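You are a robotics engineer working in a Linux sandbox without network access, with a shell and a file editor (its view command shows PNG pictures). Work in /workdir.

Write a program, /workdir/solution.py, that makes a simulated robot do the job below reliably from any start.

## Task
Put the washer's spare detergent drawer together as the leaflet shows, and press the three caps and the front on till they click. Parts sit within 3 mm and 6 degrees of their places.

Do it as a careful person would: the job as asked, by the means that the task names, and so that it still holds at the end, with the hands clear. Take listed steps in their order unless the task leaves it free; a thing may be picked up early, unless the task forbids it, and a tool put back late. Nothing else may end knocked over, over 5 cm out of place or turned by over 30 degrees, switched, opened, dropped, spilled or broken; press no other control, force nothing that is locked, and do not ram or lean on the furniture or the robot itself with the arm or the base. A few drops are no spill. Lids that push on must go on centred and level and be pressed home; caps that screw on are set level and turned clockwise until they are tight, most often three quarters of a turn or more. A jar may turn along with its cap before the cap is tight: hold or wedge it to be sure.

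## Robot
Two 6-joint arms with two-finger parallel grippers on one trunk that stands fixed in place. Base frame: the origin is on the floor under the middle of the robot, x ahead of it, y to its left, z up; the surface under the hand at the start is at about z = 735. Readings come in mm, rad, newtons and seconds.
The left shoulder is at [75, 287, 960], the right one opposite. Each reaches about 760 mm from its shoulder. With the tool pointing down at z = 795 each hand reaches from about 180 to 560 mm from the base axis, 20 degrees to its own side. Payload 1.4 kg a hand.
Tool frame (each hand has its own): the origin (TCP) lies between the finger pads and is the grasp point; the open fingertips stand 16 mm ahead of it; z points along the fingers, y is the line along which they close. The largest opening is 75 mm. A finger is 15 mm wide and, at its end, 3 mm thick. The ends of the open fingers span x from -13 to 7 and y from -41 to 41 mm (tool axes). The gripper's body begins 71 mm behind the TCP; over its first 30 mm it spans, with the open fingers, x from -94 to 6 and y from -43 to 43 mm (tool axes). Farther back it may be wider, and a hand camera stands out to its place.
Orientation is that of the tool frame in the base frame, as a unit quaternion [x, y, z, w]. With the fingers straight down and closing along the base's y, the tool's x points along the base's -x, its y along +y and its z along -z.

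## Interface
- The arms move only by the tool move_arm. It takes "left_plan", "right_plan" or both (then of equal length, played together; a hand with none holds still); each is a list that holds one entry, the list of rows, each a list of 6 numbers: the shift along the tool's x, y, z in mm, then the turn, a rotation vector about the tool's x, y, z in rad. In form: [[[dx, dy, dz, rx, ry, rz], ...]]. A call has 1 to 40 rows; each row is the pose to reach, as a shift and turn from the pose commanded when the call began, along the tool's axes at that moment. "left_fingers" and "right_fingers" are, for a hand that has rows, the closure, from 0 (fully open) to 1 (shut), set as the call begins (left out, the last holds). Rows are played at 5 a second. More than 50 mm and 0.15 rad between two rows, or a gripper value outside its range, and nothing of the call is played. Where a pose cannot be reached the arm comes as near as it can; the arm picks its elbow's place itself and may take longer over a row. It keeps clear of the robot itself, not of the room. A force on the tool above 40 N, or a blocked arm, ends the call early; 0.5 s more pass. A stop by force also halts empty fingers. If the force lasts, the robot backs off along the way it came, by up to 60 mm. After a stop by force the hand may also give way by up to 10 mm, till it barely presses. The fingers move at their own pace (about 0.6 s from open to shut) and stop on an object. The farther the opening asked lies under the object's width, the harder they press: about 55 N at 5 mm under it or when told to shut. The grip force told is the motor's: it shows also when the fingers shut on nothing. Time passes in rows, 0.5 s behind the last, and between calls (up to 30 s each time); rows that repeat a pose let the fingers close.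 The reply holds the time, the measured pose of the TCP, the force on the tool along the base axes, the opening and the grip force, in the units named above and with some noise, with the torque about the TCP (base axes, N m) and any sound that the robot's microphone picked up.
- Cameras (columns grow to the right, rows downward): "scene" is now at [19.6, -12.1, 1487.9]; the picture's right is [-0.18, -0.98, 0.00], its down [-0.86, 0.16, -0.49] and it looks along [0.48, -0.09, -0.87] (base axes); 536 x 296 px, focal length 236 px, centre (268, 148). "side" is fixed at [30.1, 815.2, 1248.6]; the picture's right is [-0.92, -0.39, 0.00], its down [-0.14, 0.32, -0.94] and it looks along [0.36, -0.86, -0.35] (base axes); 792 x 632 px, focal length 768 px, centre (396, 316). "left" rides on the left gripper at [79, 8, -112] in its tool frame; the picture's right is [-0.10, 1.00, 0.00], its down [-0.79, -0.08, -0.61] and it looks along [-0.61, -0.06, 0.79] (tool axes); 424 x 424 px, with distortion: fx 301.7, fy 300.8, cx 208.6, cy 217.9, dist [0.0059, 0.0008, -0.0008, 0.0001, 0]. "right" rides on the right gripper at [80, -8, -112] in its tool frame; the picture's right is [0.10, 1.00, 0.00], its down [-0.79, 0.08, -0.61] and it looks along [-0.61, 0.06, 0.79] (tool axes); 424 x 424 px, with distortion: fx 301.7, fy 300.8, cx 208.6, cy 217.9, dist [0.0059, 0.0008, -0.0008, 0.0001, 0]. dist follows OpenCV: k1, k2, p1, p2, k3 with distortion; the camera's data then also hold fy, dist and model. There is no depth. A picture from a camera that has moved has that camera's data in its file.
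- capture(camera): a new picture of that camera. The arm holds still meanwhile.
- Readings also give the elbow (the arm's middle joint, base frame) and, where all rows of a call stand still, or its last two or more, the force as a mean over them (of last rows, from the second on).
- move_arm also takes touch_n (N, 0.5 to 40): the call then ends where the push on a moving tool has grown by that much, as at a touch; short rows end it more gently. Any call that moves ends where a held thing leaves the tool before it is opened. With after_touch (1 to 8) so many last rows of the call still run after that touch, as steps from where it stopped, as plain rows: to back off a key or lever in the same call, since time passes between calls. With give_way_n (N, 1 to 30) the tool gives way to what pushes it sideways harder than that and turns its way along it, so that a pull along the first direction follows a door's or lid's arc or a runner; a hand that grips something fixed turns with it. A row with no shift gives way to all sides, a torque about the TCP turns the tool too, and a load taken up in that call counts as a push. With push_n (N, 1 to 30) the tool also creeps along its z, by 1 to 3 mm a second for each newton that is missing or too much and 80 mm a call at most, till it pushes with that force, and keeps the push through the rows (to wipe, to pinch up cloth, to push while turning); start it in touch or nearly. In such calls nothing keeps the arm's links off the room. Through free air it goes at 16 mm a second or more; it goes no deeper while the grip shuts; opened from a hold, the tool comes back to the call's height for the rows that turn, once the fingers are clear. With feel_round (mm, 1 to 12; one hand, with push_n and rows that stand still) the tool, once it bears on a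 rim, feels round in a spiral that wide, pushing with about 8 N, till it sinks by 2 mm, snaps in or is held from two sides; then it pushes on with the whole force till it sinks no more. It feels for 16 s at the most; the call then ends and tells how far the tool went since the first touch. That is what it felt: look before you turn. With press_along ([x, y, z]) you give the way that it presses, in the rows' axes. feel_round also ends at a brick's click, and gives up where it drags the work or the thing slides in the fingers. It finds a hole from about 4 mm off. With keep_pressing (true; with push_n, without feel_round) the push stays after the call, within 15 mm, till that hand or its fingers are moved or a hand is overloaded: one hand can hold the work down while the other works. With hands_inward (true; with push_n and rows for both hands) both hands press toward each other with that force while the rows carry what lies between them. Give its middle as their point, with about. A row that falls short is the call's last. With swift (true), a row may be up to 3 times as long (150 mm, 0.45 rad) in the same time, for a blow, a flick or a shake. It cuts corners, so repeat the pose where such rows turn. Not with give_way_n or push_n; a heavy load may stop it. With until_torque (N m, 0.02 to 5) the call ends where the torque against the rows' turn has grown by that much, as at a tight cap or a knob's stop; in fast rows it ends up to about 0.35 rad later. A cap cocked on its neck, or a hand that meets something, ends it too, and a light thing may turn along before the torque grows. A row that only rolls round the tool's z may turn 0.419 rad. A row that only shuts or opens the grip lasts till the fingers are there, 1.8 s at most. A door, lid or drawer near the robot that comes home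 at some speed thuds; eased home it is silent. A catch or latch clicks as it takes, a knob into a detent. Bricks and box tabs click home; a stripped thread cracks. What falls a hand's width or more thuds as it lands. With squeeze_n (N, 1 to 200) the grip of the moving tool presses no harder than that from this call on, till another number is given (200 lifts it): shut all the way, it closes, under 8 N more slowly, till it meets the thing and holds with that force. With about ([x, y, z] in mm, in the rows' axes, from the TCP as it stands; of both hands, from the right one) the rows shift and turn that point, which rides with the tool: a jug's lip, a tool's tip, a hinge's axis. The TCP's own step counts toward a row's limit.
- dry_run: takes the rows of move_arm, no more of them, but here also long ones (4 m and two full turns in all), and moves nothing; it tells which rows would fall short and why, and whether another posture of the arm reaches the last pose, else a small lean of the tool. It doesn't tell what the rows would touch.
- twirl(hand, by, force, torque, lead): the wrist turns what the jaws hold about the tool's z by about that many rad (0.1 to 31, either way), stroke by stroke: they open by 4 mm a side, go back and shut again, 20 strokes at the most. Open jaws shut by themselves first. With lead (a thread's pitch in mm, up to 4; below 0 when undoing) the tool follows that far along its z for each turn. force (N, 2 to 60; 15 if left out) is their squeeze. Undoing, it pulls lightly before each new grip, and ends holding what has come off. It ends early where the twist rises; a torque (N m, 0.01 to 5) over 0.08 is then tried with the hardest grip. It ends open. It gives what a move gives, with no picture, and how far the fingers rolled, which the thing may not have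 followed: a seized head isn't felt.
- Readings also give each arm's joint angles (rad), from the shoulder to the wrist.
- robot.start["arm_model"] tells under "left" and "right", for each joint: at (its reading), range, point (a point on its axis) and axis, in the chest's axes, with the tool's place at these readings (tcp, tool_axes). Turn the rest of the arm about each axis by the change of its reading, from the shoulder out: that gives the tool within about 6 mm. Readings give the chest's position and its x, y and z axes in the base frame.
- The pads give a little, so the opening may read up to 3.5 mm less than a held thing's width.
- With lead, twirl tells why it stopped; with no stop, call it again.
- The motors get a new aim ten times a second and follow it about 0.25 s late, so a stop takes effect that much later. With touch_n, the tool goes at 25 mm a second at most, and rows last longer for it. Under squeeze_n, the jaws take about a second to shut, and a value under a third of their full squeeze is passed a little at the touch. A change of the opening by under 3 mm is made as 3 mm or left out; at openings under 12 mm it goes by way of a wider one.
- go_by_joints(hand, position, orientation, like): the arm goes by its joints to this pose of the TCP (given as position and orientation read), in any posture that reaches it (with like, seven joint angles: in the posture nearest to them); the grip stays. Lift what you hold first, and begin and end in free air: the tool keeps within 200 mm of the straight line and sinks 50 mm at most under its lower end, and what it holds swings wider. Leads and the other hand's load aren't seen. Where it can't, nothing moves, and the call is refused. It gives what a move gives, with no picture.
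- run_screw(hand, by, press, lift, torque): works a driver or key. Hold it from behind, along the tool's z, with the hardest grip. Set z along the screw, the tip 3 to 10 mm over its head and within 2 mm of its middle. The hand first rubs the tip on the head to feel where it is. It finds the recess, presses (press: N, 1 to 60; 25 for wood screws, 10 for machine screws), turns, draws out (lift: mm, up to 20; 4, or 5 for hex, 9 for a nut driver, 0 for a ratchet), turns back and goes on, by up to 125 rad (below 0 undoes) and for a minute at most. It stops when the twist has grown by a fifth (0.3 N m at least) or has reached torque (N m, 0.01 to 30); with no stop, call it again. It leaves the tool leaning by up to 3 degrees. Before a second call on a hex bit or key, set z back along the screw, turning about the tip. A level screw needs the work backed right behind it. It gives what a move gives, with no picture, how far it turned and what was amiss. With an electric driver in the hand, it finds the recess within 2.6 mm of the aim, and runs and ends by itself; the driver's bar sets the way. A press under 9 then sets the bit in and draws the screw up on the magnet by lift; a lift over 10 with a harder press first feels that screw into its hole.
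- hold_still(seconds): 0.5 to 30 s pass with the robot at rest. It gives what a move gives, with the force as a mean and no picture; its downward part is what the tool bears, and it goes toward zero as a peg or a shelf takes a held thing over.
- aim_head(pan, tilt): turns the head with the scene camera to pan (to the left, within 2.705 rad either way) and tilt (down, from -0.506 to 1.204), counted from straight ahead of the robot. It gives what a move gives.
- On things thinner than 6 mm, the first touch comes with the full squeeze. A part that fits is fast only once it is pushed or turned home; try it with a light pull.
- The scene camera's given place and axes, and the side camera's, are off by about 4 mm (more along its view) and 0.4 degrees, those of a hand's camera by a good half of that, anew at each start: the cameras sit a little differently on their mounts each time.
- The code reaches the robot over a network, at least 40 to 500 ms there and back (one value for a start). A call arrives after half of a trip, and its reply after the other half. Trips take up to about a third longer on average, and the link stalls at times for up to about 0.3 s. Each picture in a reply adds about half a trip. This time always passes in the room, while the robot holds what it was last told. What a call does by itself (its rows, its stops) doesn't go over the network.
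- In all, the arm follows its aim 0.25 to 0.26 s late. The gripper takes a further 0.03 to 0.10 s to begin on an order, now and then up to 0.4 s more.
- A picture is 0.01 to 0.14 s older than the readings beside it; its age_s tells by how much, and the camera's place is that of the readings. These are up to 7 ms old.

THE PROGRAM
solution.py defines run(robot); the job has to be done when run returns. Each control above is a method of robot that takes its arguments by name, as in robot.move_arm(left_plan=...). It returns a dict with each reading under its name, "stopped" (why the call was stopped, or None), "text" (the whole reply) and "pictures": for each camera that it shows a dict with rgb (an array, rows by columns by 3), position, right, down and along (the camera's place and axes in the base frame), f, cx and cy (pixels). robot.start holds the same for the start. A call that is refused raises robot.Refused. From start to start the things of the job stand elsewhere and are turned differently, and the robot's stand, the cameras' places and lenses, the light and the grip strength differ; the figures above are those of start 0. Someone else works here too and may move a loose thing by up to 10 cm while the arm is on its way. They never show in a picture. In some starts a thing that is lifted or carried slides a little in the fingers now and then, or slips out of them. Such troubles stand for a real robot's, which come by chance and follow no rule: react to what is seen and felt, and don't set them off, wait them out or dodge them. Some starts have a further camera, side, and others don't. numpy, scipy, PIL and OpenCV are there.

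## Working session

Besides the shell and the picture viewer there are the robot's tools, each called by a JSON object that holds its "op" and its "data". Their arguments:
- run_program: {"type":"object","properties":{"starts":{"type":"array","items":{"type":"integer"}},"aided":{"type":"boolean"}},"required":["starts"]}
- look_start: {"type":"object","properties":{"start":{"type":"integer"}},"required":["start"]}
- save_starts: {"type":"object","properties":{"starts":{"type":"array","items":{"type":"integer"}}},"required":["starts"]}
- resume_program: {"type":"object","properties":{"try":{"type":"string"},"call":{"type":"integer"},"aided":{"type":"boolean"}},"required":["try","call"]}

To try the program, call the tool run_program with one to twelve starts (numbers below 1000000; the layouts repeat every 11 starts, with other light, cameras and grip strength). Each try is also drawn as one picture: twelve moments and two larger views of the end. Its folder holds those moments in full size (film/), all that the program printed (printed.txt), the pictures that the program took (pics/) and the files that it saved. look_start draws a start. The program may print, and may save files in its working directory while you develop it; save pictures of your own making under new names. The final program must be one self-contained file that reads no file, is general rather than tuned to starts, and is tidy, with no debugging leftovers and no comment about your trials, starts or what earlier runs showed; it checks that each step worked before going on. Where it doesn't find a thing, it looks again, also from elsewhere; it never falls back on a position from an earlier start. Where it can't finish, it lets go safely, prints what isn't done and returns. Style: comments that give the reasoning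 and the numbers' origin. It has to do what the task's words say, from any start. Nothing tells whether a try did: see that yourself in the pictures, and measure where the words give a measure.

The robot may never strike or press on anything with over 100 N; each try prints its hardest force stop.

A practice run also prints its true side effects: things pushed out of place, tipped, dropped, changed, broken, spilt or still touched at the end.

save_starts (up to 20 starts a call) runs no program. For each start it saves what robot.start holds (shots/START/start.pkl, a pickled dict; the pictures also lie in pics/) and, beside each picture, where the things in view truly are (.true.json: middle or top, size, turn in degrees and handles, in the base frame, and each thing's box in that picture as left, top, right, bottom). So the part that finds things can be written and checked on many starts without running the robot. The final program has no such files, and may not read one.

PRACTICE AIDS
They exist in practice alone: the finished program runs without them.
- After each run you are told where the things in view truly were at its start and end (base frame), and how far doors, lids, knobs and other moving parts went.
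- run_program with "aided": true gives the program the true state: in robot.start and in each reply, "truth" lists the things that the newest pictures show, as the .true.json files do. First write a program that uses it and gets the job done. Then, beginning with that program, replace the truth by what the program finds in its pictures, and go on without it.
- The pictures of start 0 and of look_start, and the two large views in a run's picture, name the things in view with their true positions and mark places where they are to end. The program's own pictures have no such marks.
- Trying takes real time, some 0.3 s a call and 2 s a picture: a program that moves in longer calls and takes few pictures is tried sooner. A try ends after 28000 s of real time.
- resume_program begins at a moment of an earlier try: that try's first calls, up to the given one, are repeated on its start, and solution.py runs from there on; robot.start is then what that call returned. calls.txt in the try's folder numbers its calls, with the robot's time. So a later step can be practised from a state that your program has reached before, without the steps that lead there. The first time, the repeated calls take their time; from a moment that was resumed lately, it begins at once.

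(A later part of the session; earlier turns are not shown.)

```bash
cd /workdir; ls src dev runs | head -150; wc -l src/*
```

```text
dev:
build.py
cal4.pkl
camposes.pkl
camposes.py
cases.pkl
colG.pkl
colfit.py
colstat.pkl
colstat.py
crop.py
data.py
drops.pkl
dry2.pkl
e1.py
e2.py
ed.py
events.py
f2.pkl
fe0.pkl
fe1.pkl
fit0.py
fit_0.pkl
fit_1.pkl
fit_10.pkl
fit_12.pkl
fit_15.pkl
fit_2.pkl
fit_3.pkl
fit_5.pkl
fit_6.pkl
fit_7.pkl
fit_8.pkl
fit_9.pkl
front.pkl
header.py
ins.pkl
kin0.py
kin1.py
lag.py
lib.py
lib2.py
lib3.py
m_cap.py
m_div.py
m_finger.py
m_front.py
m_front2.py
m_front3.py
m_front4.py
m_ins.py
m_leaf.py
m_shell.py
m_shell2.py
mkcases.py
mkdrop.py
mont.py
mv.py
names.py
o0.txt
o1.txt
parts0.py
rec.py
shellC.pkl
shellfit.pkl
smoke.py
t.py
t10.py
t11.py
t12.py
t13.py
t14.py
t15.py
t16.py
t17.py
t18.py
t19.py
t2.py
t20.py
t21.py
t22.py
t23.py
t24.py
t3.py
t4.py
t5.py
t6.py
t7.py
t8.py
t9.py
t_col.py
t_drop.py
t_hand.py
t_head.py
t_map.py
t_plan.py
x1.py
x2.py
x3.py
x4.py
x5.py
zoomfit.py

runs:
002_start4
003_start4
004_start4
005_start4
006_start13
006_start4
006_start7
007_start4
008_start0
008_start1
008_start10
008_start12
008_start15
008_start2
008_start3
008_start5
008_start6
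008_start7
008_start8
008_start9
009_start4
009_start6
010_start4
010_start8
011_start0
011_start1
011_start10
011_start2
011_start3
011_start4
011_start5
011_start6
011_start7
011_start8
011_start9
012_start0
012_start3
012_start4
012_start7
013_start0
013_start3
013_start4
013_start7
015_start11
015_start12
015_start13
   106 src/10_geom.py
    78 src/20_shape.py
    49 src/25_parts.py
   240 src/30_view.py
    88 src/40_belief.py
   297 src/50_arm.py
   441 src/60_things.py
   228 src/70_plan.py
   453 src/80_job.py
  1980 total
```

```bash
cd /workdir; cat src/10_geom* src/20_shape* src/25_parts*
```

```text
import copy
import itertools
from collections import namedtuple
from functools import cached_property, lru_cache, partial

import cv2
import numpy as np
from numpy.lib.stride_tricks import sliding_window_view
from scipy.linalg import block_diag
from scipy.spatial import ConvexHull
from scipy.spatial.transform import Rotation

cv2.setNumThreads(1)

# ---------------------------------------------------------------- geometry
# Poses are 4 x 4 matrices in mm; all helpers take stacks of them as well.

DEG = np.pi / 180
X, Y, Z = EYE = np.eye(3)
DOWN = np.diag([-1., 1., -1.])      # tool axes with the fingers straight down
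norm = np.linalg.norm


def turn(v):
    """Rotation matrices of rotation vectors (Rodrigues' formula)."""
    v = np.asarray(v, float)
    a = norm(v, axis=-1)[..., None, None] / np.pi
    k = np.zeros(v.shape + (3,))
    k[..., (2, 0, 1), (1, 2, 0)] = v
    k[..., (1, 2, 0), (2, 0, 1)] = -v
    return EYE + np.sinc(a) * k + 0.5 * np.sinc(a / 2) ** 2 * k @ k


def rx(angle):
    return turn(np.multiply.outer(angle, EYE[0]))


def ry(angle):
    return turn(np.multiply.outer(angle, EYE[1]))


def rz(angle):
    return turn(np.multiply.outer(angle, EYE[2]))


def frame(axes=EYE, place=(0, 0, 0)):
    pose = np.zeros(np.broadcast_shapes(np.shape(axes)[:-2], np.shape(place)[:-1]) + (4, 4))
    pose[..., :3, :3], pose[..., :3, 3], pose[..., 3, 3] = axes, place, 1
    return pose


def shift(x=0., y=0., z=0.):
    return frame(place=(x, y, z))


def inverse(pose):
    axes = np.swapaxes(pose[..., :3, :3], -1, -2)
    return frame(axes, -(axes @ pose[..., :3, 3:])[..., 0])


def carry(pose, points):
    """Points (n x 3) given in `pose`, expressed in its parent."""
    return points @ np.swapaxes(pose[..., :3, :3], -1, -2) + pose[..., None, :3, 3]


def to_pose(step):
    """Pose of a six-vector: shift, then rotation vector."""
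    step = np.asarray(step, float)
    return frame(turn(step[..., 3:]), step[..., :3])


def to_step(pose):
    spin = Rotation.from_matrix(pose[..., :3, :3].reshape(-1, 3, 3)).as_rotvec()
    return np.concatenate([pose[..., :3, 3], spin.reshape(pose.shape[:-2] + (3,))], -1)


def adjoint(pose):
    """Maps a small step in `pose` to the same motion as a step in its parent."""
    out = np.kron(np.eye(2), pose[:3, :3])
    out[:3, 3:] = np.cross(pose[:3, 3], pose[:3, :3].T).T
    return out


def between(a, b, share):
    """Poses on the straight way from a to b."""
    return a @ to_pose(np.multiply.outer(share, to_step(inverse(a) @ b)))


def close(a, b, way, degrees):
    """Whether two poses differ by less than this many mm and degrees."""
    return norm(to_step(inverse(a) @ b) / np.repeat((way, degrees * DEG), 3)) < 1


def unit(v):
    return v / np.maximum(norm(v, axis=-1, keepdims=True), 1e-9)


def align(a, b):
    """The smallest rotation that turns direction a into direction b."""
    axis = np.cross(a, b)
    return turn(unit(axis) * np.arctan2(norm(axis), np.dot(a, b)))


def grid(*axes):
    """All combinations of the given values, one array for each axis."""
    return [a.ravel() for a in np.meshgrid(*axes, indexing='ij')]


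# ------------------------------------------------------------------ shapes

TABLE, WOOD, WHITE, GREY, GREEN, YELLOW, BLUE, PRINT = range(8)


def box(x0, x1, y0, y1, z0, z1):
    return np.transpose(grid((x0, x1), (y0, y1), (z0, z1))).astype(float)


def drum(radius, z0, z1):
    """An upright cylinder as a prism of 24 sides, true to 0.4 % of its radius."""
    angle, z = grid(np.arange(24) * 15 * DEG, (z0, z1))
    return np.c_[1.004 * radius * np.c_[np.cos(angle), np.sin(angle)], z]


def chamfered(x0, x1, y0, y1, z0, z1, c):
    """A box with its edges cut off at 45 degrees, to stand for a rounded one."""
    return np.vstack([box(*np.add((x0, x1, y0, y1, z0, z1), np.kron(c * (1 - axis), (1, -1))))
                      for axis in EYE])


class Shape:
    """A union of convex solids, given as (corners, colour), with points on its edges."""

    def __init__(self, solids, spacing=3., creases=True):
        planes, marks = [], []
        for corners, _ in solids:
            hull = ConvexHull(corners)
            planes.append(np.unique(hull.equations.round(6), axis=0))
            for face, k in itertools.product(range(len(hull.simplices)), range(3)):
                other = hull.neighbors[face, k]
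                n1, n2 = hull.equations[[face, other], :3]
                a, b = corners[np.delete(hull.simplices[face], k)]
                if other > face and n1 @ n2 < 0.9999 and norm(b - a) > 1:
                    count = max(1, round(norm(b - a) / spacing))
                    marks += [(a + (i + 0.5) / count * (b - a), (b - a) / count, n1, n2)
                              for i in range(count)]
        self.colours = np.array([colour for _, colour in solids])
        self.planes = np.vstack(planes).astype(np.float32)
        self.first = np.cumsum([0] + [len(p) for p in planes[:-1]])
        self.boxes = [((c.max(0) + c.min(0)) / 2, np.ptp(c, axis=0) / 2) for c, _ in solids]
        corners = np.vstack([c for c, _ in solids])
        self.corners = corners[ConvexHull(corners).vertices]
        self.middle = (corners.max(0) + corners.min(0)) / 2
        self.half = np.ptp(corners, axis=0) / 2
        # An edge shows only where both of its faces lie open to the air.
        point, step, n1, n2 = np.swapaxes(marks, 0, 1)
        cosine = (n1 * n2).sum(1, keepdims=True)
        bare = ~(self.holds(point + 0.1 * (n1 + unit(cosine * n1 - n2)))
                 | self.holds(point + 0.1 * (n2 + unit(cosine * n2 - n1))))
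        self.point, self.step, self.n1, self.n2 = point[bare], step[bare], n1[bare], n2[bare]
        self.sharp = (cosine[bare, 0] < 0.5) & creases

    def holds(self, points):
        depth = points @ self.planes[:, :3].T + self.planes[:, 3]
        return (np.maximum.reduceat(depth, self.first, axis=1) < 0).any(1)

    def hit(self, eye, rays):
        """Where each ray (of length 1) first enters a solid, and that solid's colour."""
        slope = rays.astype(np.float32) @ self.planes[:, :3].T + np.float32(1e-12)
        way = -(self.planes @ np.append(eye, 1).astype(np.float32)) / slope
        enter = np.maximum.reduceat(np.where(slope < 0, way, -np.inf), self.first, axis=1)
        leave = np.minimum.reduceat(np.where(slope > 0, way, np.inf), self.first, axis=1)
        enter[(leave < enter + 0.2) | (leave < 0)] = np.inf
        return enter.min(1), self.colours[enter.argmin(1)]

    def outline(self, eye):
        """Numbers of the edge points in sight, and which of them lie on a rim, where one of the
        two faces is turned away. A round side shows only there."""
        rays = self.point - eye
        # A flat face seen at under 5 degrees mirrors what is behind it, and its far edges vanish.
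        least = np.sin(5 * DEG) * self.sharp
        a, b = ((unit(rays) * normal).sum(1) < -least for normal in (self.n1, self.n2))
        seen = np.nonzero(np.where(self.sharp, a | b, a != b))[0]
        seen = seen[self.hit(eye, unit(rays[seen]))[0] > norm(rays[seen], axis=1) - 1]
        return seen, (a != b)[seen]


# The parts' sizes were measured by fitting these solids to hand-camera pictures.
# Each has its origin in the middle of its underside.

POCKETS = {GREEN: -81., YELLOW: -6., BLUE: 69.}     # x in the shell, told by the floor labels
SLOTS = -54.2, 30.
FLOOR = 3.


def shell_solids():
    walls = [(-120, 120, -62.5, 62.5, 0, FLOOR), (-119, 108, -1, 2, 1, 35)]
    walls += [(-120, 120, y, y + 3, 0, 35) for y in (-62.5, 59.5)]
    walls += [(x, x + 3, -62.5, 62.5, 0, 35) for x in (-120, 117)]
    walls += [(x, x + 3, 1, 61, 1, 35) for x in (-45, 30, 105)]
    walls += [(x + side * 2.4, x + side * 4.4, y, y + 4.6, 1, 31.6)
              for x in SLOTS for side in (-1, 1) for y in (-60.5, -4.6)]
    labels = [(box(x - 30, x + 30, 8.75, 52.75, 1, 3.35), colour) for colour, x in POCKETS.items()]
    return [(box(*wall), WHITE) for wall in walls] + labels


def insert_solids(colour):
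    solids = [box(-35.2, 35.2, -28, 28, 0, 3), drum(10, 1, 5.5), drum(4.5, 1, 38.8)]
    solids += [box(-35.2, 35.2, side * 25.2, side * 28, 0, 45.7) for side in (-1, 1)]
    solids += [box(side * 32.4, side * 35.2, -28, 28, 0, 45.7) for side in (-1, 1)]
    return [(solid, colour) for solid in solids]


def cap_solids(colour):
    """A tube with a white ring round it, and a head with a rounded rim."""
    head = np.vstack([drum(11.8, 38.5, 40.9), drum(10.8, 40.9, 41.8)])
    return [(drum(8.75, 0, 12.5), colour), (drum(8.6, 1, 38), WHITE), (drum(8.75, 14.1, 39), colour), (head, colour)]


def front_solids():
    """A plate with a bridge, a tongue that hangs from it and two cheeks; a stripe and the handle."""
    body = [(-3.8, 13.3, -71.8, 71.8, 0, 52.7), (-13.3, 13.3, -71.8, 71.8, 33, 52.7),
            (-13.3, -9.3, -52.4, 52.4, 19.5, 35)]
    body += [(-13.3, 13.3, side * 64.2, side * 71.8, 0, 52.7) for side in (-1, 1)]
    return [(box(*part), WHITE) for part in body] + [
        (box(-4.1, 5.5, -60.3, 60.3, 52, 53), GREY), (chamfered(9, 20.7, -45, 45, 29.2, 38.8, 2), GREY)]


DIVIDER = [(box(-1.35, 1.35, -28.4, 28.4, 0, 31.7), GREY), (box(-1.35, 1.35, -14.7, 14.7, 1, 55.9), GREY)]
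STAND = [(box(*part), WOOD) for side in (-1, 1) for part in (
    (side * 2.4, side * 7, -34.1, 34.1, 0, 11.5), (-7, 7, side * 29.3, side * 34.1, 0, 11.5))]
BOARD = [(box(-380, 380, -117.5, 117.5, 0, 9), WOOD)]
PEG = [(drum(4.5, 0, 12), WOOD)]
LEAFLET = [(box(0, 3, -215, 215, 0, 310), PRINT)]
```

```bash
cd /workdir; cat src/30_view* src/40_belief*
```

```text
# ---------------------------------------------------------------- pictures

# For each colour: mean, spread and correlations of log(red/green), log(blue/green) and
# log(green), sampled from the cameras' pictures under varied light.
PALETTE = np.array([
    [-.04, -.17, 5.24, .026, .031, .15, -.3, -.1, .6], [.13, -.28, 5.30, .05, .065, .17, -.8, -.8, .6],
    [.06, -.10, 5.29, .033, .048, .20, -.7, -.5, .6], [.11, -.15, 4.75, .045, .05, .22, -.7, -.5, .4],
    [-.48, -.51, 4.80, .18, .12, .35, .8, .3, .3], [.22, -1.11, 5.0, .075, .31, .33, -.66, -.84, .36],
    [-.34, .32, 4.65, .13, .105, .33, -.86, .5, -.7]]).reshape(-1, 3, 3)
ALIKE = np.eye(PRINT + 1, PRINT, dtype=np.float32)
ALIKE[PRINT, WHITE:] = 1                            # the leaflet's pictures have all the parts' colours
ALIKE[WHITE, GREY] = ALIKE[GREY, WHITE] = 0.5       # white in shadow looks like grey in full light
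BEARINGS = 10               # edge directions that the search tells apart
SCATTER = np.outer(np.arange(400), (0.754878, 0.569840)) % 1    # spread evenly over a square


def camera_pose(picture):
    axes = np.transpose([picture['right'], picture['down'], picture['along']])
    return frame(Rotation.from_matrix(axes).as_matrix(), picture['position'])


def blur(image, sigma):
    return cv2.GaussianBlur(image, (0, 0), sigma)


class View:
    """One picture with its lens. `free` marks the pixels that the robot doesn't cover.

    Poses are in the camera's frame; `others` are (shape, pose) of things that may hide one.
    """

    def __init__(self, picture, camera=None):
        self.camera = camera
        self.focal = np.array([picture['f'], picture.get('fy', picture['f'])])
        self.centre = np.array([picture['cx'], picture['cy']]) - 0.5
        self.lens = picture.get('dist', np.zeros(5))
        self.image = blur(picture['rgb'].astype(np.float32), 0.5)
        self.size = np.array(self.image.shape[1::-1])
        self.free = np.ones(self.image.shape[:2], np.uint8)
        self.worth = np.ones(self.image.shape[:2], np.float32)      # what an edge counts for at each pixel

    def toned_down(self, colours, edges=0.):
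        """A copy in which these shares of the colours and edges don't count."""
        view = copy.copy(self)
        view.colours, view.contours = self.colours * (1 - colours), self.contours * (1 - edges)
        view.worth = self.worth - edges
        return view

    def project(self, points):
        """Pixels of points (OpenCV's lens model)."""
        k1, k2, p1, p2 = self.lens[:4]
        flat = np.clip(points[..., :2] / np.maximum(points[..., 2:], 1), -3, 3)
        r2 = (flat * flat).sum(-1, keepdims=True)
        flat = flat * (1 + k1 * r2 + k2 * r2 * r2 + 2 * flat @ [[p2], [p1]]) + r2 * [p2, p1]
        return flat * self.focal + self.centre

    def ray(self, pixels):
        rays = np.insert((pixels - self.centre) / self.focal, 2, 1, axis=-1)
        rays[..., :2] += (pixels - self.project(rays)) / self.focal
        return unit(rays)

    def read(self, image, pixels):
        u, v = np.moveaxis(np.clip(pixels, 0, self.size - 1).round().astype(int), -1, 0)
        return image[..., v, u]

    def shows(self, pixels):
        return ((pixels > 3) & (pixels < self.size - 4)).all(-1) & (self.read(self.free, pixels) > 0)

    def silhouette(self, corners, pose):
        mask = np.zeros_like(self.free)
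        outline = cv2.convexHull(self.project(carry(pose, corners)).round().astype(np.int32))
        return cv2.fillConvexPoly(mask, outline, 1)

    @cached_property
    def colours(self):
        """For each colour, the chance that a pixel has it (Student's t, 5 degrees of freedom)."""
        logs = np.log(self.image + 20) @ np.float32([[1, 0, 0], [-1, -1, 1], [0, 1, 0]])
        chances = []
        for mean, spread, (a, b, c) in PALETTE:
            root = np.linalg.cholesky(np.outer(spread, spread) * [[1, a, b], [a, 1, c], [b, c, 1]])
            far = (logs - np.float32(mean)) @ np.float32(np.linalg.inv(root).T)
            chances.append((1 + (far * far).sum(-1) / 5) ** -4 / np.float32(root.diagonal().prod()))
        # The added 1 stands for all colours that aren't in the palette.
        return np.array(chances) / (sum(chances) + 1) * self.free

    @cached_property
    def contours(self):
        """For each direction, how much of an edge (0 to 1) runs by a pixel."""
        du, dv = (cv2.Sobel(self.image, -1, *order, scale=1 / 8) for order in ((1, 0), (0, 1)))
        uu, uv, vv = (du * du).sum(-1), (du * dv).sum(-1), (dv * dv).sum(-1)
        maps = []
        for angle in np.arange(BEARINGS) * np.pi / BEARINGS:
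            c, s = float(np.cos(angle)), float(np.sin(angle))
            across = np.abs(c * c * uu + 2 * c * s * uv + s * s * vv)
            clean = np.sqrt(across) - 1.5 * np.sqrt(np.abs(uu + vv - across))
            maps.append(blur(np.clip(clean / 12, 0, 1) * self.free, 0.8))
        return np.array(maps)

    def unhidden(self, points, others):
        clear = np.ones(len(points), bool)
        for other, where in others:
            way = other.hit(inverse(where)[:3, 3], unit(points) @ where[:3, :3])[0]
            clear &= way > norm(points, axis=1) - 3
        return clear

    def edges(self, shape, pose, others=()):
        """Points, lengths, pixels and picture normals of the shape's edges in sight, and for
        each 1 or -1 if its normal points out of or into the shape, 0 at a crease."""
        seen, rim = shape.outline(inverse(pose)[:3, 3])
        points = carry(pose, shape.point[seen])
        pixels = self.project(points)
        along = self.project(points + unit(shape.step[seen]) @ pose[:3, :3].T) - pixels
        # An edge that points at the camera has no direction in the picture.
        keep = self.shows(pixels) & (norm(along, axis=1) * points[:, 2] > 0.3 * self.focal[0])
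        keep[keep] = self.unhidden(points[keep], others)
        normals = unit(along[keep])[:, ::-1] * (-1, 1)
        seen, pixels = seen[keep], pixels[keep]
        beside = self.project(carry(pose, (shape.point + shape.n1 + shape.n2)[seen])) - pixels
        outward = np.sign((beside * normals).sum(1)) * rim[keep]
        return shape.point[seen], norm(shape.step[seen], axis=1), pixels, normals, outward

    def render(self, things):
        """The colour that each pixel would have with only these (shape, pose) on the table, and
        which pixels would lie on or next to an edge."""
        colours, depth = np.full(self.free.shape, TABLE, np.uint8), np.full(self.free.shape, 1e4, np.float32)
        for shape, pose in things:
            inside = np.argwhere(self.silhouette(shape.corners, pose))
            for some in np.array_split(inside, 1 + len(inside) // 5000):
                way, colour = shape.hit(inverse(pose)[:3, 3], self.ray(some[:, ::-1]) @ pose[:3, :3])
                nearer = way < depth[tuple(some.T)]
                depth[tuple(some[nearer].T)], colours[tuple(some[nearer].T)] = way[nearer], colour[nearer]
        # Across a square crease the depth bends by a pixel's width or more.
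        edges = (np.abs(cv2.Laplacian(depth, -1)) > 0.6 * depth / self.focal[0]) | (cv2.Laplacian(colours, -1) > 0)
        return colours, cv2.dilate(edges.astype(np.float32), np.ones((3, 3)))

    def faces(self, shape, pose, others=()):
        """Pixels spread over the shape's faces in sight, their colours, and the share of it that
        shows; 25000 pixels count as the whole."""
        outline = self.project(carry(pose, shape.corners))
        framed = np.clip(outline, 0, self.size)
        pixels = framed.min(0) + SCATTER * np.ptp(framed, axis=0)
        rays = self.ray(pixels)
        way, colours = shape.hit(inverse(pose)[:3, 3], rays @ pose[:3, :3])
        keep = np.isfinite(way) & self.shows(pixels)
        keep[keep] = self.unhidden(rays[keep] * way[keep, None], others)
        area = keep.mean() * np.ptp(framed, axis=0).prod()
        whole = np.isfinite(way).mean() * np.ptp(outline, axis=0).prod()
        return pixels[keep], colours[keep], area / np.clip(whole, 1, 25000)

    def agreement(self, shape, pose, others=()):
        """How well (0 to 1) the picture has the shape's colours where the shape would be."""
        pixels, wanted, _ = self.faces(shape, pose, others)
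        return (self.read(self.colours, pixels).T * ALIKE[wanted]).sum() / max(len(pixels), 1)

    def marking(self, shape, pose, others=()):
        """How plainly (0 to 1) the shape's grey is darker than its white; a third darker is plain."""
        pixels, wanted, _ = self.faces(shape, pose, others)
        white, grey = (self.read(self.image[..., 1], pixels[wanted == colour]) for colour in (WHITE, GREY))
        if min(len(white), len(grey)) < 3:
            return 0.4
        return np.clip(3 * (np.median(white) + 20) / (np.median(grey) + 20) - 3, 0, 1)

    def slide(self, shape, poses, reach, others=(), leeway=0):
        """Slides each pose over the picture, by up to `reach` pixels, to where its colours and
        edges suit best; an edge may be `leeway` pixels off. Gives (score, pose), the best first."""
        stride = 1 + reach // 20
        reach -= reach % stride
        contours = [blur(cv2.dilate(layer, np.ones((leeway + 1,) * 2)), leeway / 2 + 0.1) for layer in self.contours]
        maps = np.concatenate([np.tensordot(ALIKE, self.colours, 1), contours])
        maps = np.pad(maps, ((0, 0), (reach, reach), (reach, reach)))
        windows = sliding_window_view(maps, (2 * reach + 1,) * 2, (1, 2))[..., ::stride, ::stride]
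        found = []
        for pose in poses:
            rims, normals = self.edges(shape, pose, others)[2:4]
            pixels, wanted, _ = self.faces(shape, pose, others)
            if min(len(rims), len(pixels)) < 6:
                continue
            bearings = np.round(np.arctan2(*normals.T[::-1]) / np.pi * BEARINGS).astype(int) % BEARINGS
            score = sum(windows[(layers, *spots.round().astype(int).T[::-1])].mean(0)
                        for layers, spots in ((wanted, pixels), (len(ALIKE) + bearings, rims)))
            move = np.array(np.unravel_index(score.argmax(), score.shape))[::-1] * stride - reach
            # Turned about the camera, a shape keeps its looks.
            swing = align(self.ray(pixels.mean(0)), self.ray(pixels.mean(0) + move))
            found.append((score.max(), frame(swing) @ pose))
        return sorted(found, key=lambda entry: -entry[0])

    def match(self, pixels, normals, reach):
        """The nearest strong edge across each point: its offset in pixels and a weight."""
        steps = np.arange(-reach - 1.5, reach + 1.6, 0.5)
        lines = pixels[:, None] + steps[:, None] * normals[:, None]
        profile = 0
        for aside in (-1, 0, 1):
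            where = (lines + aside * normals[:, None, ::-1] * (1, -1)).astype(np.float32)
            profile += cv2.remap(self.image, where, None, cv2.INTER_CUBIC,
                                 borderMode=cv2.BORDER_REPLICATE) / 3
        slope = norm(profile[:, 2:] - profile[:, :-2], axis=2)
        before, here, after = slope[:, :-2], slope[:, 1:-1], slope[:, 2:]
        # Grain gives slopes of up to 4 levels a pixel; 20 is a plain edge.
        strength = np.where((here > before) & (here >= after) & (here > 4), np.minimum(here / 20, 1), 0)
        strength = strength * self.read(self.worth, lines[:, 2:-2])
        offset = steps[2:-2] + 0.25 * (before - after) / np.minimum(before - 2 * here + after, -1e-6)
        best = (strength * np.exp(-0.5 * (steps[2:-2] / (0.6 * reach)) ** 2)).argmax(1)
        rows = np.arange(len(best))
        return np.where(strength[rows, best] > 0, offset[rows, best], 0), strength[rows, best]

    def fit(self, shape, pose, guess, spread, others=(), reaches=(4, 3, 2, 2)):
        """Pulls a shape's edges onto the picture's, held by `guess` with covariance `spread`.

        Gives the pose, the share of edges that match and the edges' information matrix.
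        """
        # Blur makes thin things look up to half a pixel stouter, which mustn't pass for nearness;
        # so the swelling of the outline is a seventh unknown.
        hold, swell = block_diag(np.linalg.inv(spread), 1 / 0.4 ** 2), 0.
        for reach in reaches:
            points, lengths, pixels, normals, outward = self.edges(shape, pose, others)
            if len(points) < 6:
                return guess, 0., np.zeros((6, 6))
            offset, strength = self.match(pixels, normals, reach)
            target = pixels + offset[:, None] * normals
            for _ in range(3):
                seen = carry(pose, points)
                miss = ((self.project(seen) - target) * normals).sum(1) + swell * outward
                pull = np.c_[normals, -(normals * seen[:, :2]).sum(1) / seen[:, 2]]
                pull = pull * self.focal[0] / seen[:, 2:] @ pose[:3, :3]
                slope = np.c_[pull, np.cross(points, pull), outward]
                # Neighbours err alike: 6 pixels of edge count as one reading good to 0.6.
                weight = (strength * np.minimum(lengths * self.focal[0] / seen[:, 2] / 6, 1)
                          / 0.6 ** 2 / (1 + (miss / (0.3 * reach)) ** 2))
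                information = slope.T @ (slope * weight[:, None])
                astray = np.append(to_step(inverse(guess) @ pose), swell)
                step = -np.linalg.solve(information + hold, slope.T @ (weight * miss) + hold @ astray)
                pose, swell = pose @ to_pose(step[:6]), swell + step[6]
        information = (information - np.outer(information[6], information[6]) / (information + hold)[6, 6])[:6, :6]
        self.swell = swell  # DEV
        # A long thing's short ends alone tell how far along it lies, so rare directions count more.
        lengths = lengths / np.sqrt((normals @ normals.T) ** 4 @ lengths)
        share = (strength * np.exp(-0.5 * (miss / 0.7) ** 2)) @ lengths / lengths.sum()
        return pose, share, information


# ------------------------------------------------------------------ belief

def spreads(shifts, degrees):
    """Standard deviations of a pose, from mm and degrees."""
    return np.r_[np.ones(3) * shifts, np.ones(3) * degrees * DEG]


class Belief:
    """One Kalman filter over the errors of the arms and cameras and the poses of the things.

    The readings are off by up to 2 cm and 7 degrees and the fits leave under 1 mm, so
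    everything is aimed by what the cameras see; the filter carries that from look to look.
    """

    def __init__(self):
        self.covariance = np.zeros((0, 0))
        self.members = []

    def enrol(self, member, spread):
        first = len(self.covariance)
        self.covariance = block_diag(self.covariance, np.diag(spread ** 2))
        self.members.append(member)
        return np.arange(first, first + len(spread))

    def loosen(self, entries, covariance, afresh=False):
        if afresh:
            self.covariance[entries] = self.covariance[:, entries] = 0
        self.covariance[np.ix_(entries, entries)] += covariance

    def learn(self, slope, spread, step, information):
        """Takes in a fit that moved a pose by `step` from its forecast (covariance `spread`)."""
        gain = self.covariance @ slope.T @ np.linalg.inv(spread)
        left = np.linalg.inv(information + np.linalg.inv(spread))
        self.covariance -= gain @ (spread - left) @ gain.T
        self.covariance = (self.covariance + self.covariance.T) / 2
        for member in self.members:
            member.correct(gain[member.entries] @ step)


class Node:
    """A pose that rides on a parent: an arm, another node, or None for the room."""

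    def __init__(self, belief, parent=None, local=frame(), spread=np.zeros(6)):
        self.belief, self.parent, self.local = belief, parent, local
        self.entries = belief.enrol(self, spread)

    @property
    def pose(self):
        return self.parent.pose @ self.local if self.parent else self.local

    def slope(self):
        """How a small step of this pose depends on the filter's entries."""
        own = np.eye(len(self.belief.covariance))[self.entries]
        return own + adjoint(inverse(self.local)) @ self.parent.slope() if self.parent else own

    def correct(self, step):
        self.local = self.local @ to_pose(step)

    def seen_from(self, other):
        """This pose in another's frame, and its slope."""
        if other is None:
            return self.pose, self.slope()
        pose = inverse(other.pose) @ self.pose
        return pose, self.slope() - adjoint(inverse(pose)) @ other.slope()

    def attach(self, parent, symmetry=frame()):
        """Goes over to another parent, or to other axes of a symmetric thing, without moving."""
        pose, slope = self.seen_from(parent)
        change = np.eye(slope.shape[1])
        change[self.entries] = adjoint(inverse(symmetry)) @ slope
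        self.belief.covariance = change @ self.belief.covariance @ change.T
        self.parent, self.local = parent, pose @ symmetry

    def noise(self, spread, local=None):
        """Covariance of this pose for spreads given along the parent's axes. What rides on an
        arm pivots about the TCP, anything else about its own origin."""
        local = self.local if local is None else local
        change = adjoint(inverse(local if isinstance(self.parent, Arm) else frame(local[:3, :3])))
        return change @ np.diag(spread ** 2) @ change.T

    def loosen(self, spread):
        self.belief.loosen(self.entries, self.noise(spread))

    def put(self, parent, local, spread):
        self.parent, self.local = parent, local
        self.belief.loosen(self.entries, self.noise(spread), afresh=True)
```

```bash
cd /workdir; cat src/50_arm*
```

```text
# -------------------------------------------------------------------- arms
# Joints: azimuth, shoulder, elbow, wrist pitch, wrist side, roll. The lengths (mm) are
# those of robot.start['arm_model'].

UPPER_ARM, FOREARM, WRIST, BEND = 264., 252.24, 74., 0.24017
TCP = np.array([44., 0, 166.2])                 # from the wrist's centre, in the tool's axes
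HIGH = np.array([0, 0, 1.75, 1.25, 0, 0])       # hand drawn in, 26 cm over the table
STIFFNESS = np.array([80., 80, 80, 10, 10, 10]) * 1000      # N mm / rad, from presses on the table
APPROACH = np.array([0.5, 1, 0.6, -1.5, 0.5, 0.5])      # how the joints turn in a fine approach: about straight down
FULL_WIDTH = 75.

# A finger's cuts along the tool's z: (z, least x, thickness), from its outline in the pictures.
FINGER = np.array([(16, -6.2, 2.7), (-10.5, -27, 7.5), (-34, -50, 17.3), (-60, -95, 28)])


class Trouble(Exception):
    """A step didn't go as planned."""


class Blocked(Trouble):
    """No grip on a part leads anywhere."""

    def __init__(self, part):
        super().__init__(f'the {part.name} can\'t be gripped')
        self.part = part


def finger_solids(width):
    solids = []
    for side in (-1, 1):
        cuts = [box(x, 5.5, side * width / 2, side * (width / 2 + thick), z, z)[::2] for z, x, thick in FINGER]
        solids += [(np.vstack(pair), GREY) for pair in zip(cuts, cuts[1:])]
    return solids


def densify(way):
    """Joint angles along a way, at most 3 degrees apart."""
    parts = [np.linspace(a, b, 2 + int(np.abs(b - a).max() / (3 * DEG)))[1:] for a, b in zip(way, way[1:])]
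    return np.vstack([way[0], *parts])


def link_angles(q):
    """How far the upper arm, the forearm and the wrist lean from upright."""
    return np.cumsum(q[..., 1:4], -1) - (0, BEND, 0)


def weight_torque(q):
    """Torque of the arm's weight on each joint (N m), for links of 1.5, 1.0 and 0.9 kg."""
    lean = link_angles(q)
    torque = np.zeros(q.shape)
    torque[..., 3:0:-1] = np.cumsum((np.sin(lean) * (7.9, 4.5, 1.4))[..., ::-1], -1)
    torque[..., 4] = -0.5 * np.sin(q[..., 4]) * np.cos(lean[..., 2])
    return torque


def friction(q):
    """How far each joint trails its command while it moves (measured in free moves)."""
    return ((0.28, 0.37, 0.7, 0.55, 0.75, 0.65) + np.abs(weight_torque(q)) * (0, 0.1, 0.05, 0.3, 0.2, 0)) * DEG


class Arm:
    """An arm's kinematics, its errors and its plain moves.

    The errors are five sets of six: joint offsets, sag under weight, a shift and turn of
    the hand along the room's axes, gear play, and what each move adds by chance. Their
    spreads come from comparing readings with pictures of the shell from many sides.
    """
    OFFSET, SAG, DRIFT, PLAY, CHANCE = np.arange(30).reshape(5, 6)
    SPREAD = np.r_[np.array([.6, 1.2, .9, 2.2, 1, 2.4, 0, .1, .1, .1, .1, 0]) * DEG,
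                   spreads((6, 3, 4), (.7, .4, .4)), np.full(6, .08 * DEG), np.full(6, .04 * DEG)]

    def __init__(self, robot, side, belief):
        self.robot, self.side, self.belief = robot, side, belief
        left = side == 'left'
        self.base = np.array([60, 300 if left else -300, 960.])
        self.signs = np.array([-1, 1, 1, 1, 1, -1] if left else [1, 1, 1, 1, -1, 1])
        self.limits = np.sort(self.from_readings(np.transpose(robot.start['arm_model'][side]['range'])), 0)
        self.parking = HIGH + (85 * DEG * np.sign(self.base[1]), 0, 0, 0, 0, 0)
        self.reply = robot.start
        self.command = self.read_pose()
        self.heading = np.zeros(6)      # the way that each joint moved last
        self.trim = np.zeros(6)         # what the last fine approach needed beyond friction()
        self.error = np.zeros(30)
        self.error[self.PLAY[0]] = -0.15 * DEG
        self.entries = belief.enrol(self, self.SPREAD)
        mount = inverse(self.command) @ camera_pose(robot.start['pictures'][side])
        self.camera = Node(belief, self, mount, spreads(2.5, 0.25))
        self.aim = None                 # the command that ended the last fine approach
        self.held = self.grip = None    # the part in the fingers and the number of the grip on it
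        self.snapped = False            # whether a snap was heard since this was last cleared

    def from_readings(self, angles):
        """The third of the seven readings is a dummy; the side joint reads 90 degrees when straight."""
        return (np.delete(angles, 2, -1) - (0, 0, 0, 0, np.pi / 2, 0)) * self.signs

    def read_pose(self):
        axes = Rotation.from_quat(self.reply[self.side + '_orientation']).as_matrix()
        return frame(axes, self.reply[self.side + '_position'])

    @property
    def q(self):
        return self.from_readings(self.reply[self.side + '_joint angles'])

    @property
    def width(self):
        return self.reply[self.side + '_width']

    @property
    def holding(self):
        """Empty fingers shut to 0; the thinnest part keeps them over 2 mm apart."""
        return self.held is not None and self.width > max(1.2, self.held.grips[self.grip].width - 4)

    def forward(self, q):
        """The tool's pose as it is read at these joint angles."""
        lean = link_angles(q)
        out = 20 + np.sin(lean) @ (UPPER_ARM, FOREARM, WRIST)
        up = np.cos(lean) @ (UPPER_ARM, FOREARM, WRIST)
        axes = rz(q[..., 0]) @ ry(lean[..., 2] - np.pi) @ rx(q[..., 4]) @ DOWN @ rz(q[..., 5])
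        wrist = np.stack([out * np.cos(q[..., 0]), out * np.sin(q[..., 0]), up], -1)
        return frame(axes, self.base + wrist + axes @ TCP)

    def backward(self, pose):
        """Joint angles that read as this pose; out of reach, the elbow comes out straight."""
        x, y, z = np.moveaxis(pose[..., :3, 3] - pose[..., :3, :3] @ TCP - self.base, -1, 0)
        azimuth = np.arctan2(y, x)
        axes = rz(-azimuth) @ pose[..., :3, :3]
        lean = np.arctan2(axes[..., 0, 2], axes[..., 2, 2]) % (2 * np.pi)
        out, up = np.hypot(x, y) - 20 - WRIST * np.sin(lean), z - WRIST * np.cos(lean)
        cosine = (out ** 2 + up ** 2 - UPPER_ARM ** 2 - FOREARM ** 2) / (2 * UPPER_ARM * FOREARM)
        knee = np.arccos(np.clip(cosine, -1, 1))
        shoulder = np.arctan2(out, up) - np.arctan2(FOREARM * np.sin(knee), UPPER_ARM + FOREARM * np.cos(knee))
        return np.stack([azimuth, shoulder, knee + BEND, lean - shoulder - knee - BEND,
                         np.arcsin(np.clip(axes[..., 1, 2], -1, 1)),
                         np.arctan2(axes[..., 1, 0], axes[..., 1, 1])], -1)

    def slack(self, q):
        """The angle left to the nearest joint limit, or to an elbow that is nearly straight."""
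        to_limits = np.minimum(q - self.limits[0], self.limits[1] - q).min(-1)
        return np.minimum(to_limits, q[..., 2] - BEND - 0.3)

    def joint_error(self, q, error):
        return (error[..., self.OFFSET] + error[..., self.SAG] * weight_torque(q)
                + error[..., self.PLAY] * self.heading + error[..., self.CHANCE])

    def true_pose(self, q, error=None):
        error = self.error if error is None else error
        pose, drift = self.forward(q + self.joint_error(q, error)), error[..., self.DRIFT]
        return frame(turn(drift[..., 3:]) @ pose[..., :3, :3], pose[..., :3, 3] + drift[..., :3])

    def solve(self, pose):
        """The readings at which the tool truly has this pose."""
        drift = self.error[self.DRIFT]
        q = self.backward(frame(turn(-drift[3:]) @ pose[..., :3, :3], pose[..., :3, 3] - drift[:3]))
        return q - self.joint_error(q - self.joint_error(q, self.error), self.error)

    @property
    def pose(self):
        return self.true_pose(self.q)

    def slope(self):
        slope = np.zeros((6, len(self.belief.covariance)))
        nudged = self.true_pose(self.q, self.error + 1e-5 * np.eye(30))
        slope[:, self.entries] = to_step(inverse(self.pose) @ nudged).T / 1e-5
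        return slope

    def correct(self, step):
        self.error = self.error + step

    def note(self, reply):
        """Takes new readings. The error model fits only nearby: it loses 1 mm in 20 degrees."""
        before, self.reply = self.q, reply
        self.snapped |= any(sound in str(reply.get('heard')) for sound in ('snap', 'click'))
        change = self.q - before
        moved = np.abs(change) > 0.25 * DEG
        self.error[self.CHANCE[moved]] = 0
        self.belief.loosen(self.entries[self.CHANCE[moved]], np.diag(self.SPREAD[self.CHANCE[moved]] ** 2), True)
        self.belief.loosen(self.entries[self.DRIFT], np.diag(spreads(1, 0.15) ** 2) * norm(change) / (20 * DEG))
        self.heading = np.where(moved, np.sign(change), self.heading)

    def play(self, rows, width=None, **options):
        """Commands these joint angles one after the other."""
        goals = self.forward(np.clip(rows, self.limits[0] + DEG, self.limits[1] - DEG))
        poses = []
        for a, b in zip([self.command, *goals], goals):
            # A row may be 50 mm and 0.15 rad long.
            step = to_step(inverse(a) @ b)
            count = 1 + int(max(norm(step[:3]) / 48, norm(step[3:]) / 0.145))
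            poses += list(between(a, b, np.arange(1, count + 1) / count))
        if width is not None:
            options[self.side + '_fingers'] = float(np.clip(1 - width / FULL_WIDTH, 0, 1))
        for first in range(0, len(poses), 40):
            part = np.array(poses[first:first + 40])
            plan = to_step(inverse(self.command) @ part).round(5).tolist()
            self.note(self.robot.move_arm(**{self.side + '_plan': [plan]}, **options))
            self.command = part[-1]
            REPLY(self)  # DEV
            if self.reply['stopped'] or 'out of reach' in self.reply['text']:
                reason = self.reply['stopped'] or 'out of reach'
                self.reset_command()
                raise Trouble(f'the {self.side} arm halted: {reason}')
            if self.held and not self.holding:
                raise Trouble(f'the {self.held.name} slipped out of the fingers')

    def reset_command(self):
        """After a halt the command is unknown; going by joints to the present pose sets it anew."""
        self.command = self.read_pose()
        try:
            self.note(self.robot.go_by_joints(
                hand=self.side, position=self.command[:3, 3].tolist(), like=self.reply[self.side + '_joint angles'],
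                orientation=Rotation.from_matrix(self.command[:3, :3]).as_quat().tolist()))
        except self.robot.Refused:
            pass

    def bend(self, q, force, point):
        """What to add to the joints' commands for a downward force at this point of the tool."""
        heights = carry(self.forward(q[..., None, :] + 1e-5 * np.eye(7, 6)), point[None])[..., 0, 2]
        return force * (heights[..., 6:] - heights[..., :6]) / 1e-5 / STIFFNESS

    def carrying(self, q):
        """Commands that keep the joints at these angles under the held thing's weight."""
        if not self.held:
            return q
        return q - self.bend(q, self.held.weight, carry(self.held.local, self.held.shape.middle[None])[0])

    def move(self, way, width=None, speed=40.):
        """Goes through these joint angles at `speed` mm a row, leading each joint by its friction."""
        way = densify([self.q, *way])
        poses = self.forward(way)
        steps = to_step(inverse(poses[:-1]) @ poses[1:])
        # 0.003 rad of turn count as one mm of way.
        length = np.cumsum(np.r_[0, np.maximum(norm(steps[:, :3], axis=1), norm(steps[:, 3:], axis=1) / 0.003)])
        count = 2 + int(length[-1] / speed)
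        share = np.convolve(np.ones(count) / count, (0.3, 0.4, 0.2, 0.1)).cumsum()      # eased in and out
        rows = np.transpose([np.interp(share * length[-1], length, joint) for joint in way.T])
        lead = friction(rows) * np.clip(np.diff(rows, axis=0, prepend=way[:1]) / (0.05 * DEG), -1, 1)
        lead[-3:] = lead[-4]
        rows = self.carrying(rows)
        self.play([*(rows + lead), rows[-1] + lead[-1], rows[-1]], width)

    def line(self, *poses, speed=15.):
        """Goes straight from pose to pose."""
        legs = [between(a, b, np.linspace(0, 1, 6)[1:]) for a, b in zip([self.pose, *poses], poses)]
        self.move(self.solve(np.concatenate(legs)), speed=speed)

    def settle(self, pose, point, within, tries=2):
        """Brings `point` of the tool to its place in `pose`, coming from 2 cm higher up.

        Friction leaves a joint anywhere within a degree of its command, but the same slow
        approach repeats to about 0.5 mm, so it is repeated with what it lacked added.
        """
        for attempt in range(tries):
            goal = self.carrying(self.solve(pose))
            lead = friction(goal) * np.sign(APPROACH) + self.trim
            back = np.outer(0.6 ** np.arange(8), -2.4 * DEG * APPROACH)
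            first = goal + back[0] - friction(goal) * np.sign(APPROACH)
            self.aim = goal + lead
            self.play([(self.q + first) / 2, first, first, *(goal + back[1:] + lead), self.aim, self.aim])
            lacking = self.solve(pose) - self.q
            self.trim = np.clip(self.trim + 0.6 * np.clip(lacking, -DEG, DEG), -2 * DEG, 2 * DEG)
            miss = carry(self.pose, point[None])[0] - carry(pose, point[None])[0]
            LOG('   settle', miss.round(2), (lacking / DEG).round(2), (self.trim / DEG).round(2))  # DEV
            if np.abs(miss * (1, 1, 0.3)).max() < within and np.abs(lacking).max() < 0.6 * DEG:
                break

    def descend(self, depth):
        """Goes on from a fine approach, straight down, with the command that served there."""
        line = frame(place=np.outer((0, 0.2, 0.4, 0.6, 0.8, 1, 1), -Z * depth)) @ self.pose
        goals = self.solve(line)
        self.play(self.aim + goals[1:] - goals[0])

    def relax(self, width=None, **options):
        """Takes the command back to where the arm is, and sets the fingers."""
        self.play([self.q] * (2 if width is None else 7), width, **options)

    def press(self, start, way, strongest):
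        """From a touch at `start`, presses the fingertips straight down till something snaps.

        The wrist is soft, so each joint is commanded ahead by the bend that the force gives it.
        The force grows by 2.5 N only while nothing yields, lest the arm shoot forward like a
        spring; once the tips have gone all the `way`, 8 N more are enough.
        """
        force, depth, tips = 4., 0., Z * FINGER[0, 0]
        while force <= strongest and not self.snapped:
            q = self.solve(shift(z=-depth - 2) @ start)
            self.play([q + self.bend(q, force - 1, tips), q + self.bend(q, force, tips)])
            before, depth = depth, max(depth, start[2, 3] - self.pose[2, 3])
            LOG('   press', force, (to_step(inverse(start) @ self.pose) / spreads(1, 1)).round(1), self.reply[self.side + '_wrist_force'], self.snapped)  # DEV
            if depth > way:
                strongest = min(strongest, force + 8)
            if depth < before + 1:
                force += 2.5
            if depth > min(way, 30) + 8:
                break
        q = self.solve(shift(z=-depth) @ start)
        self.play([q + self.bend(q, share * force, tips) for share in (0.6, 0.3, 0.1, 0)])
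```

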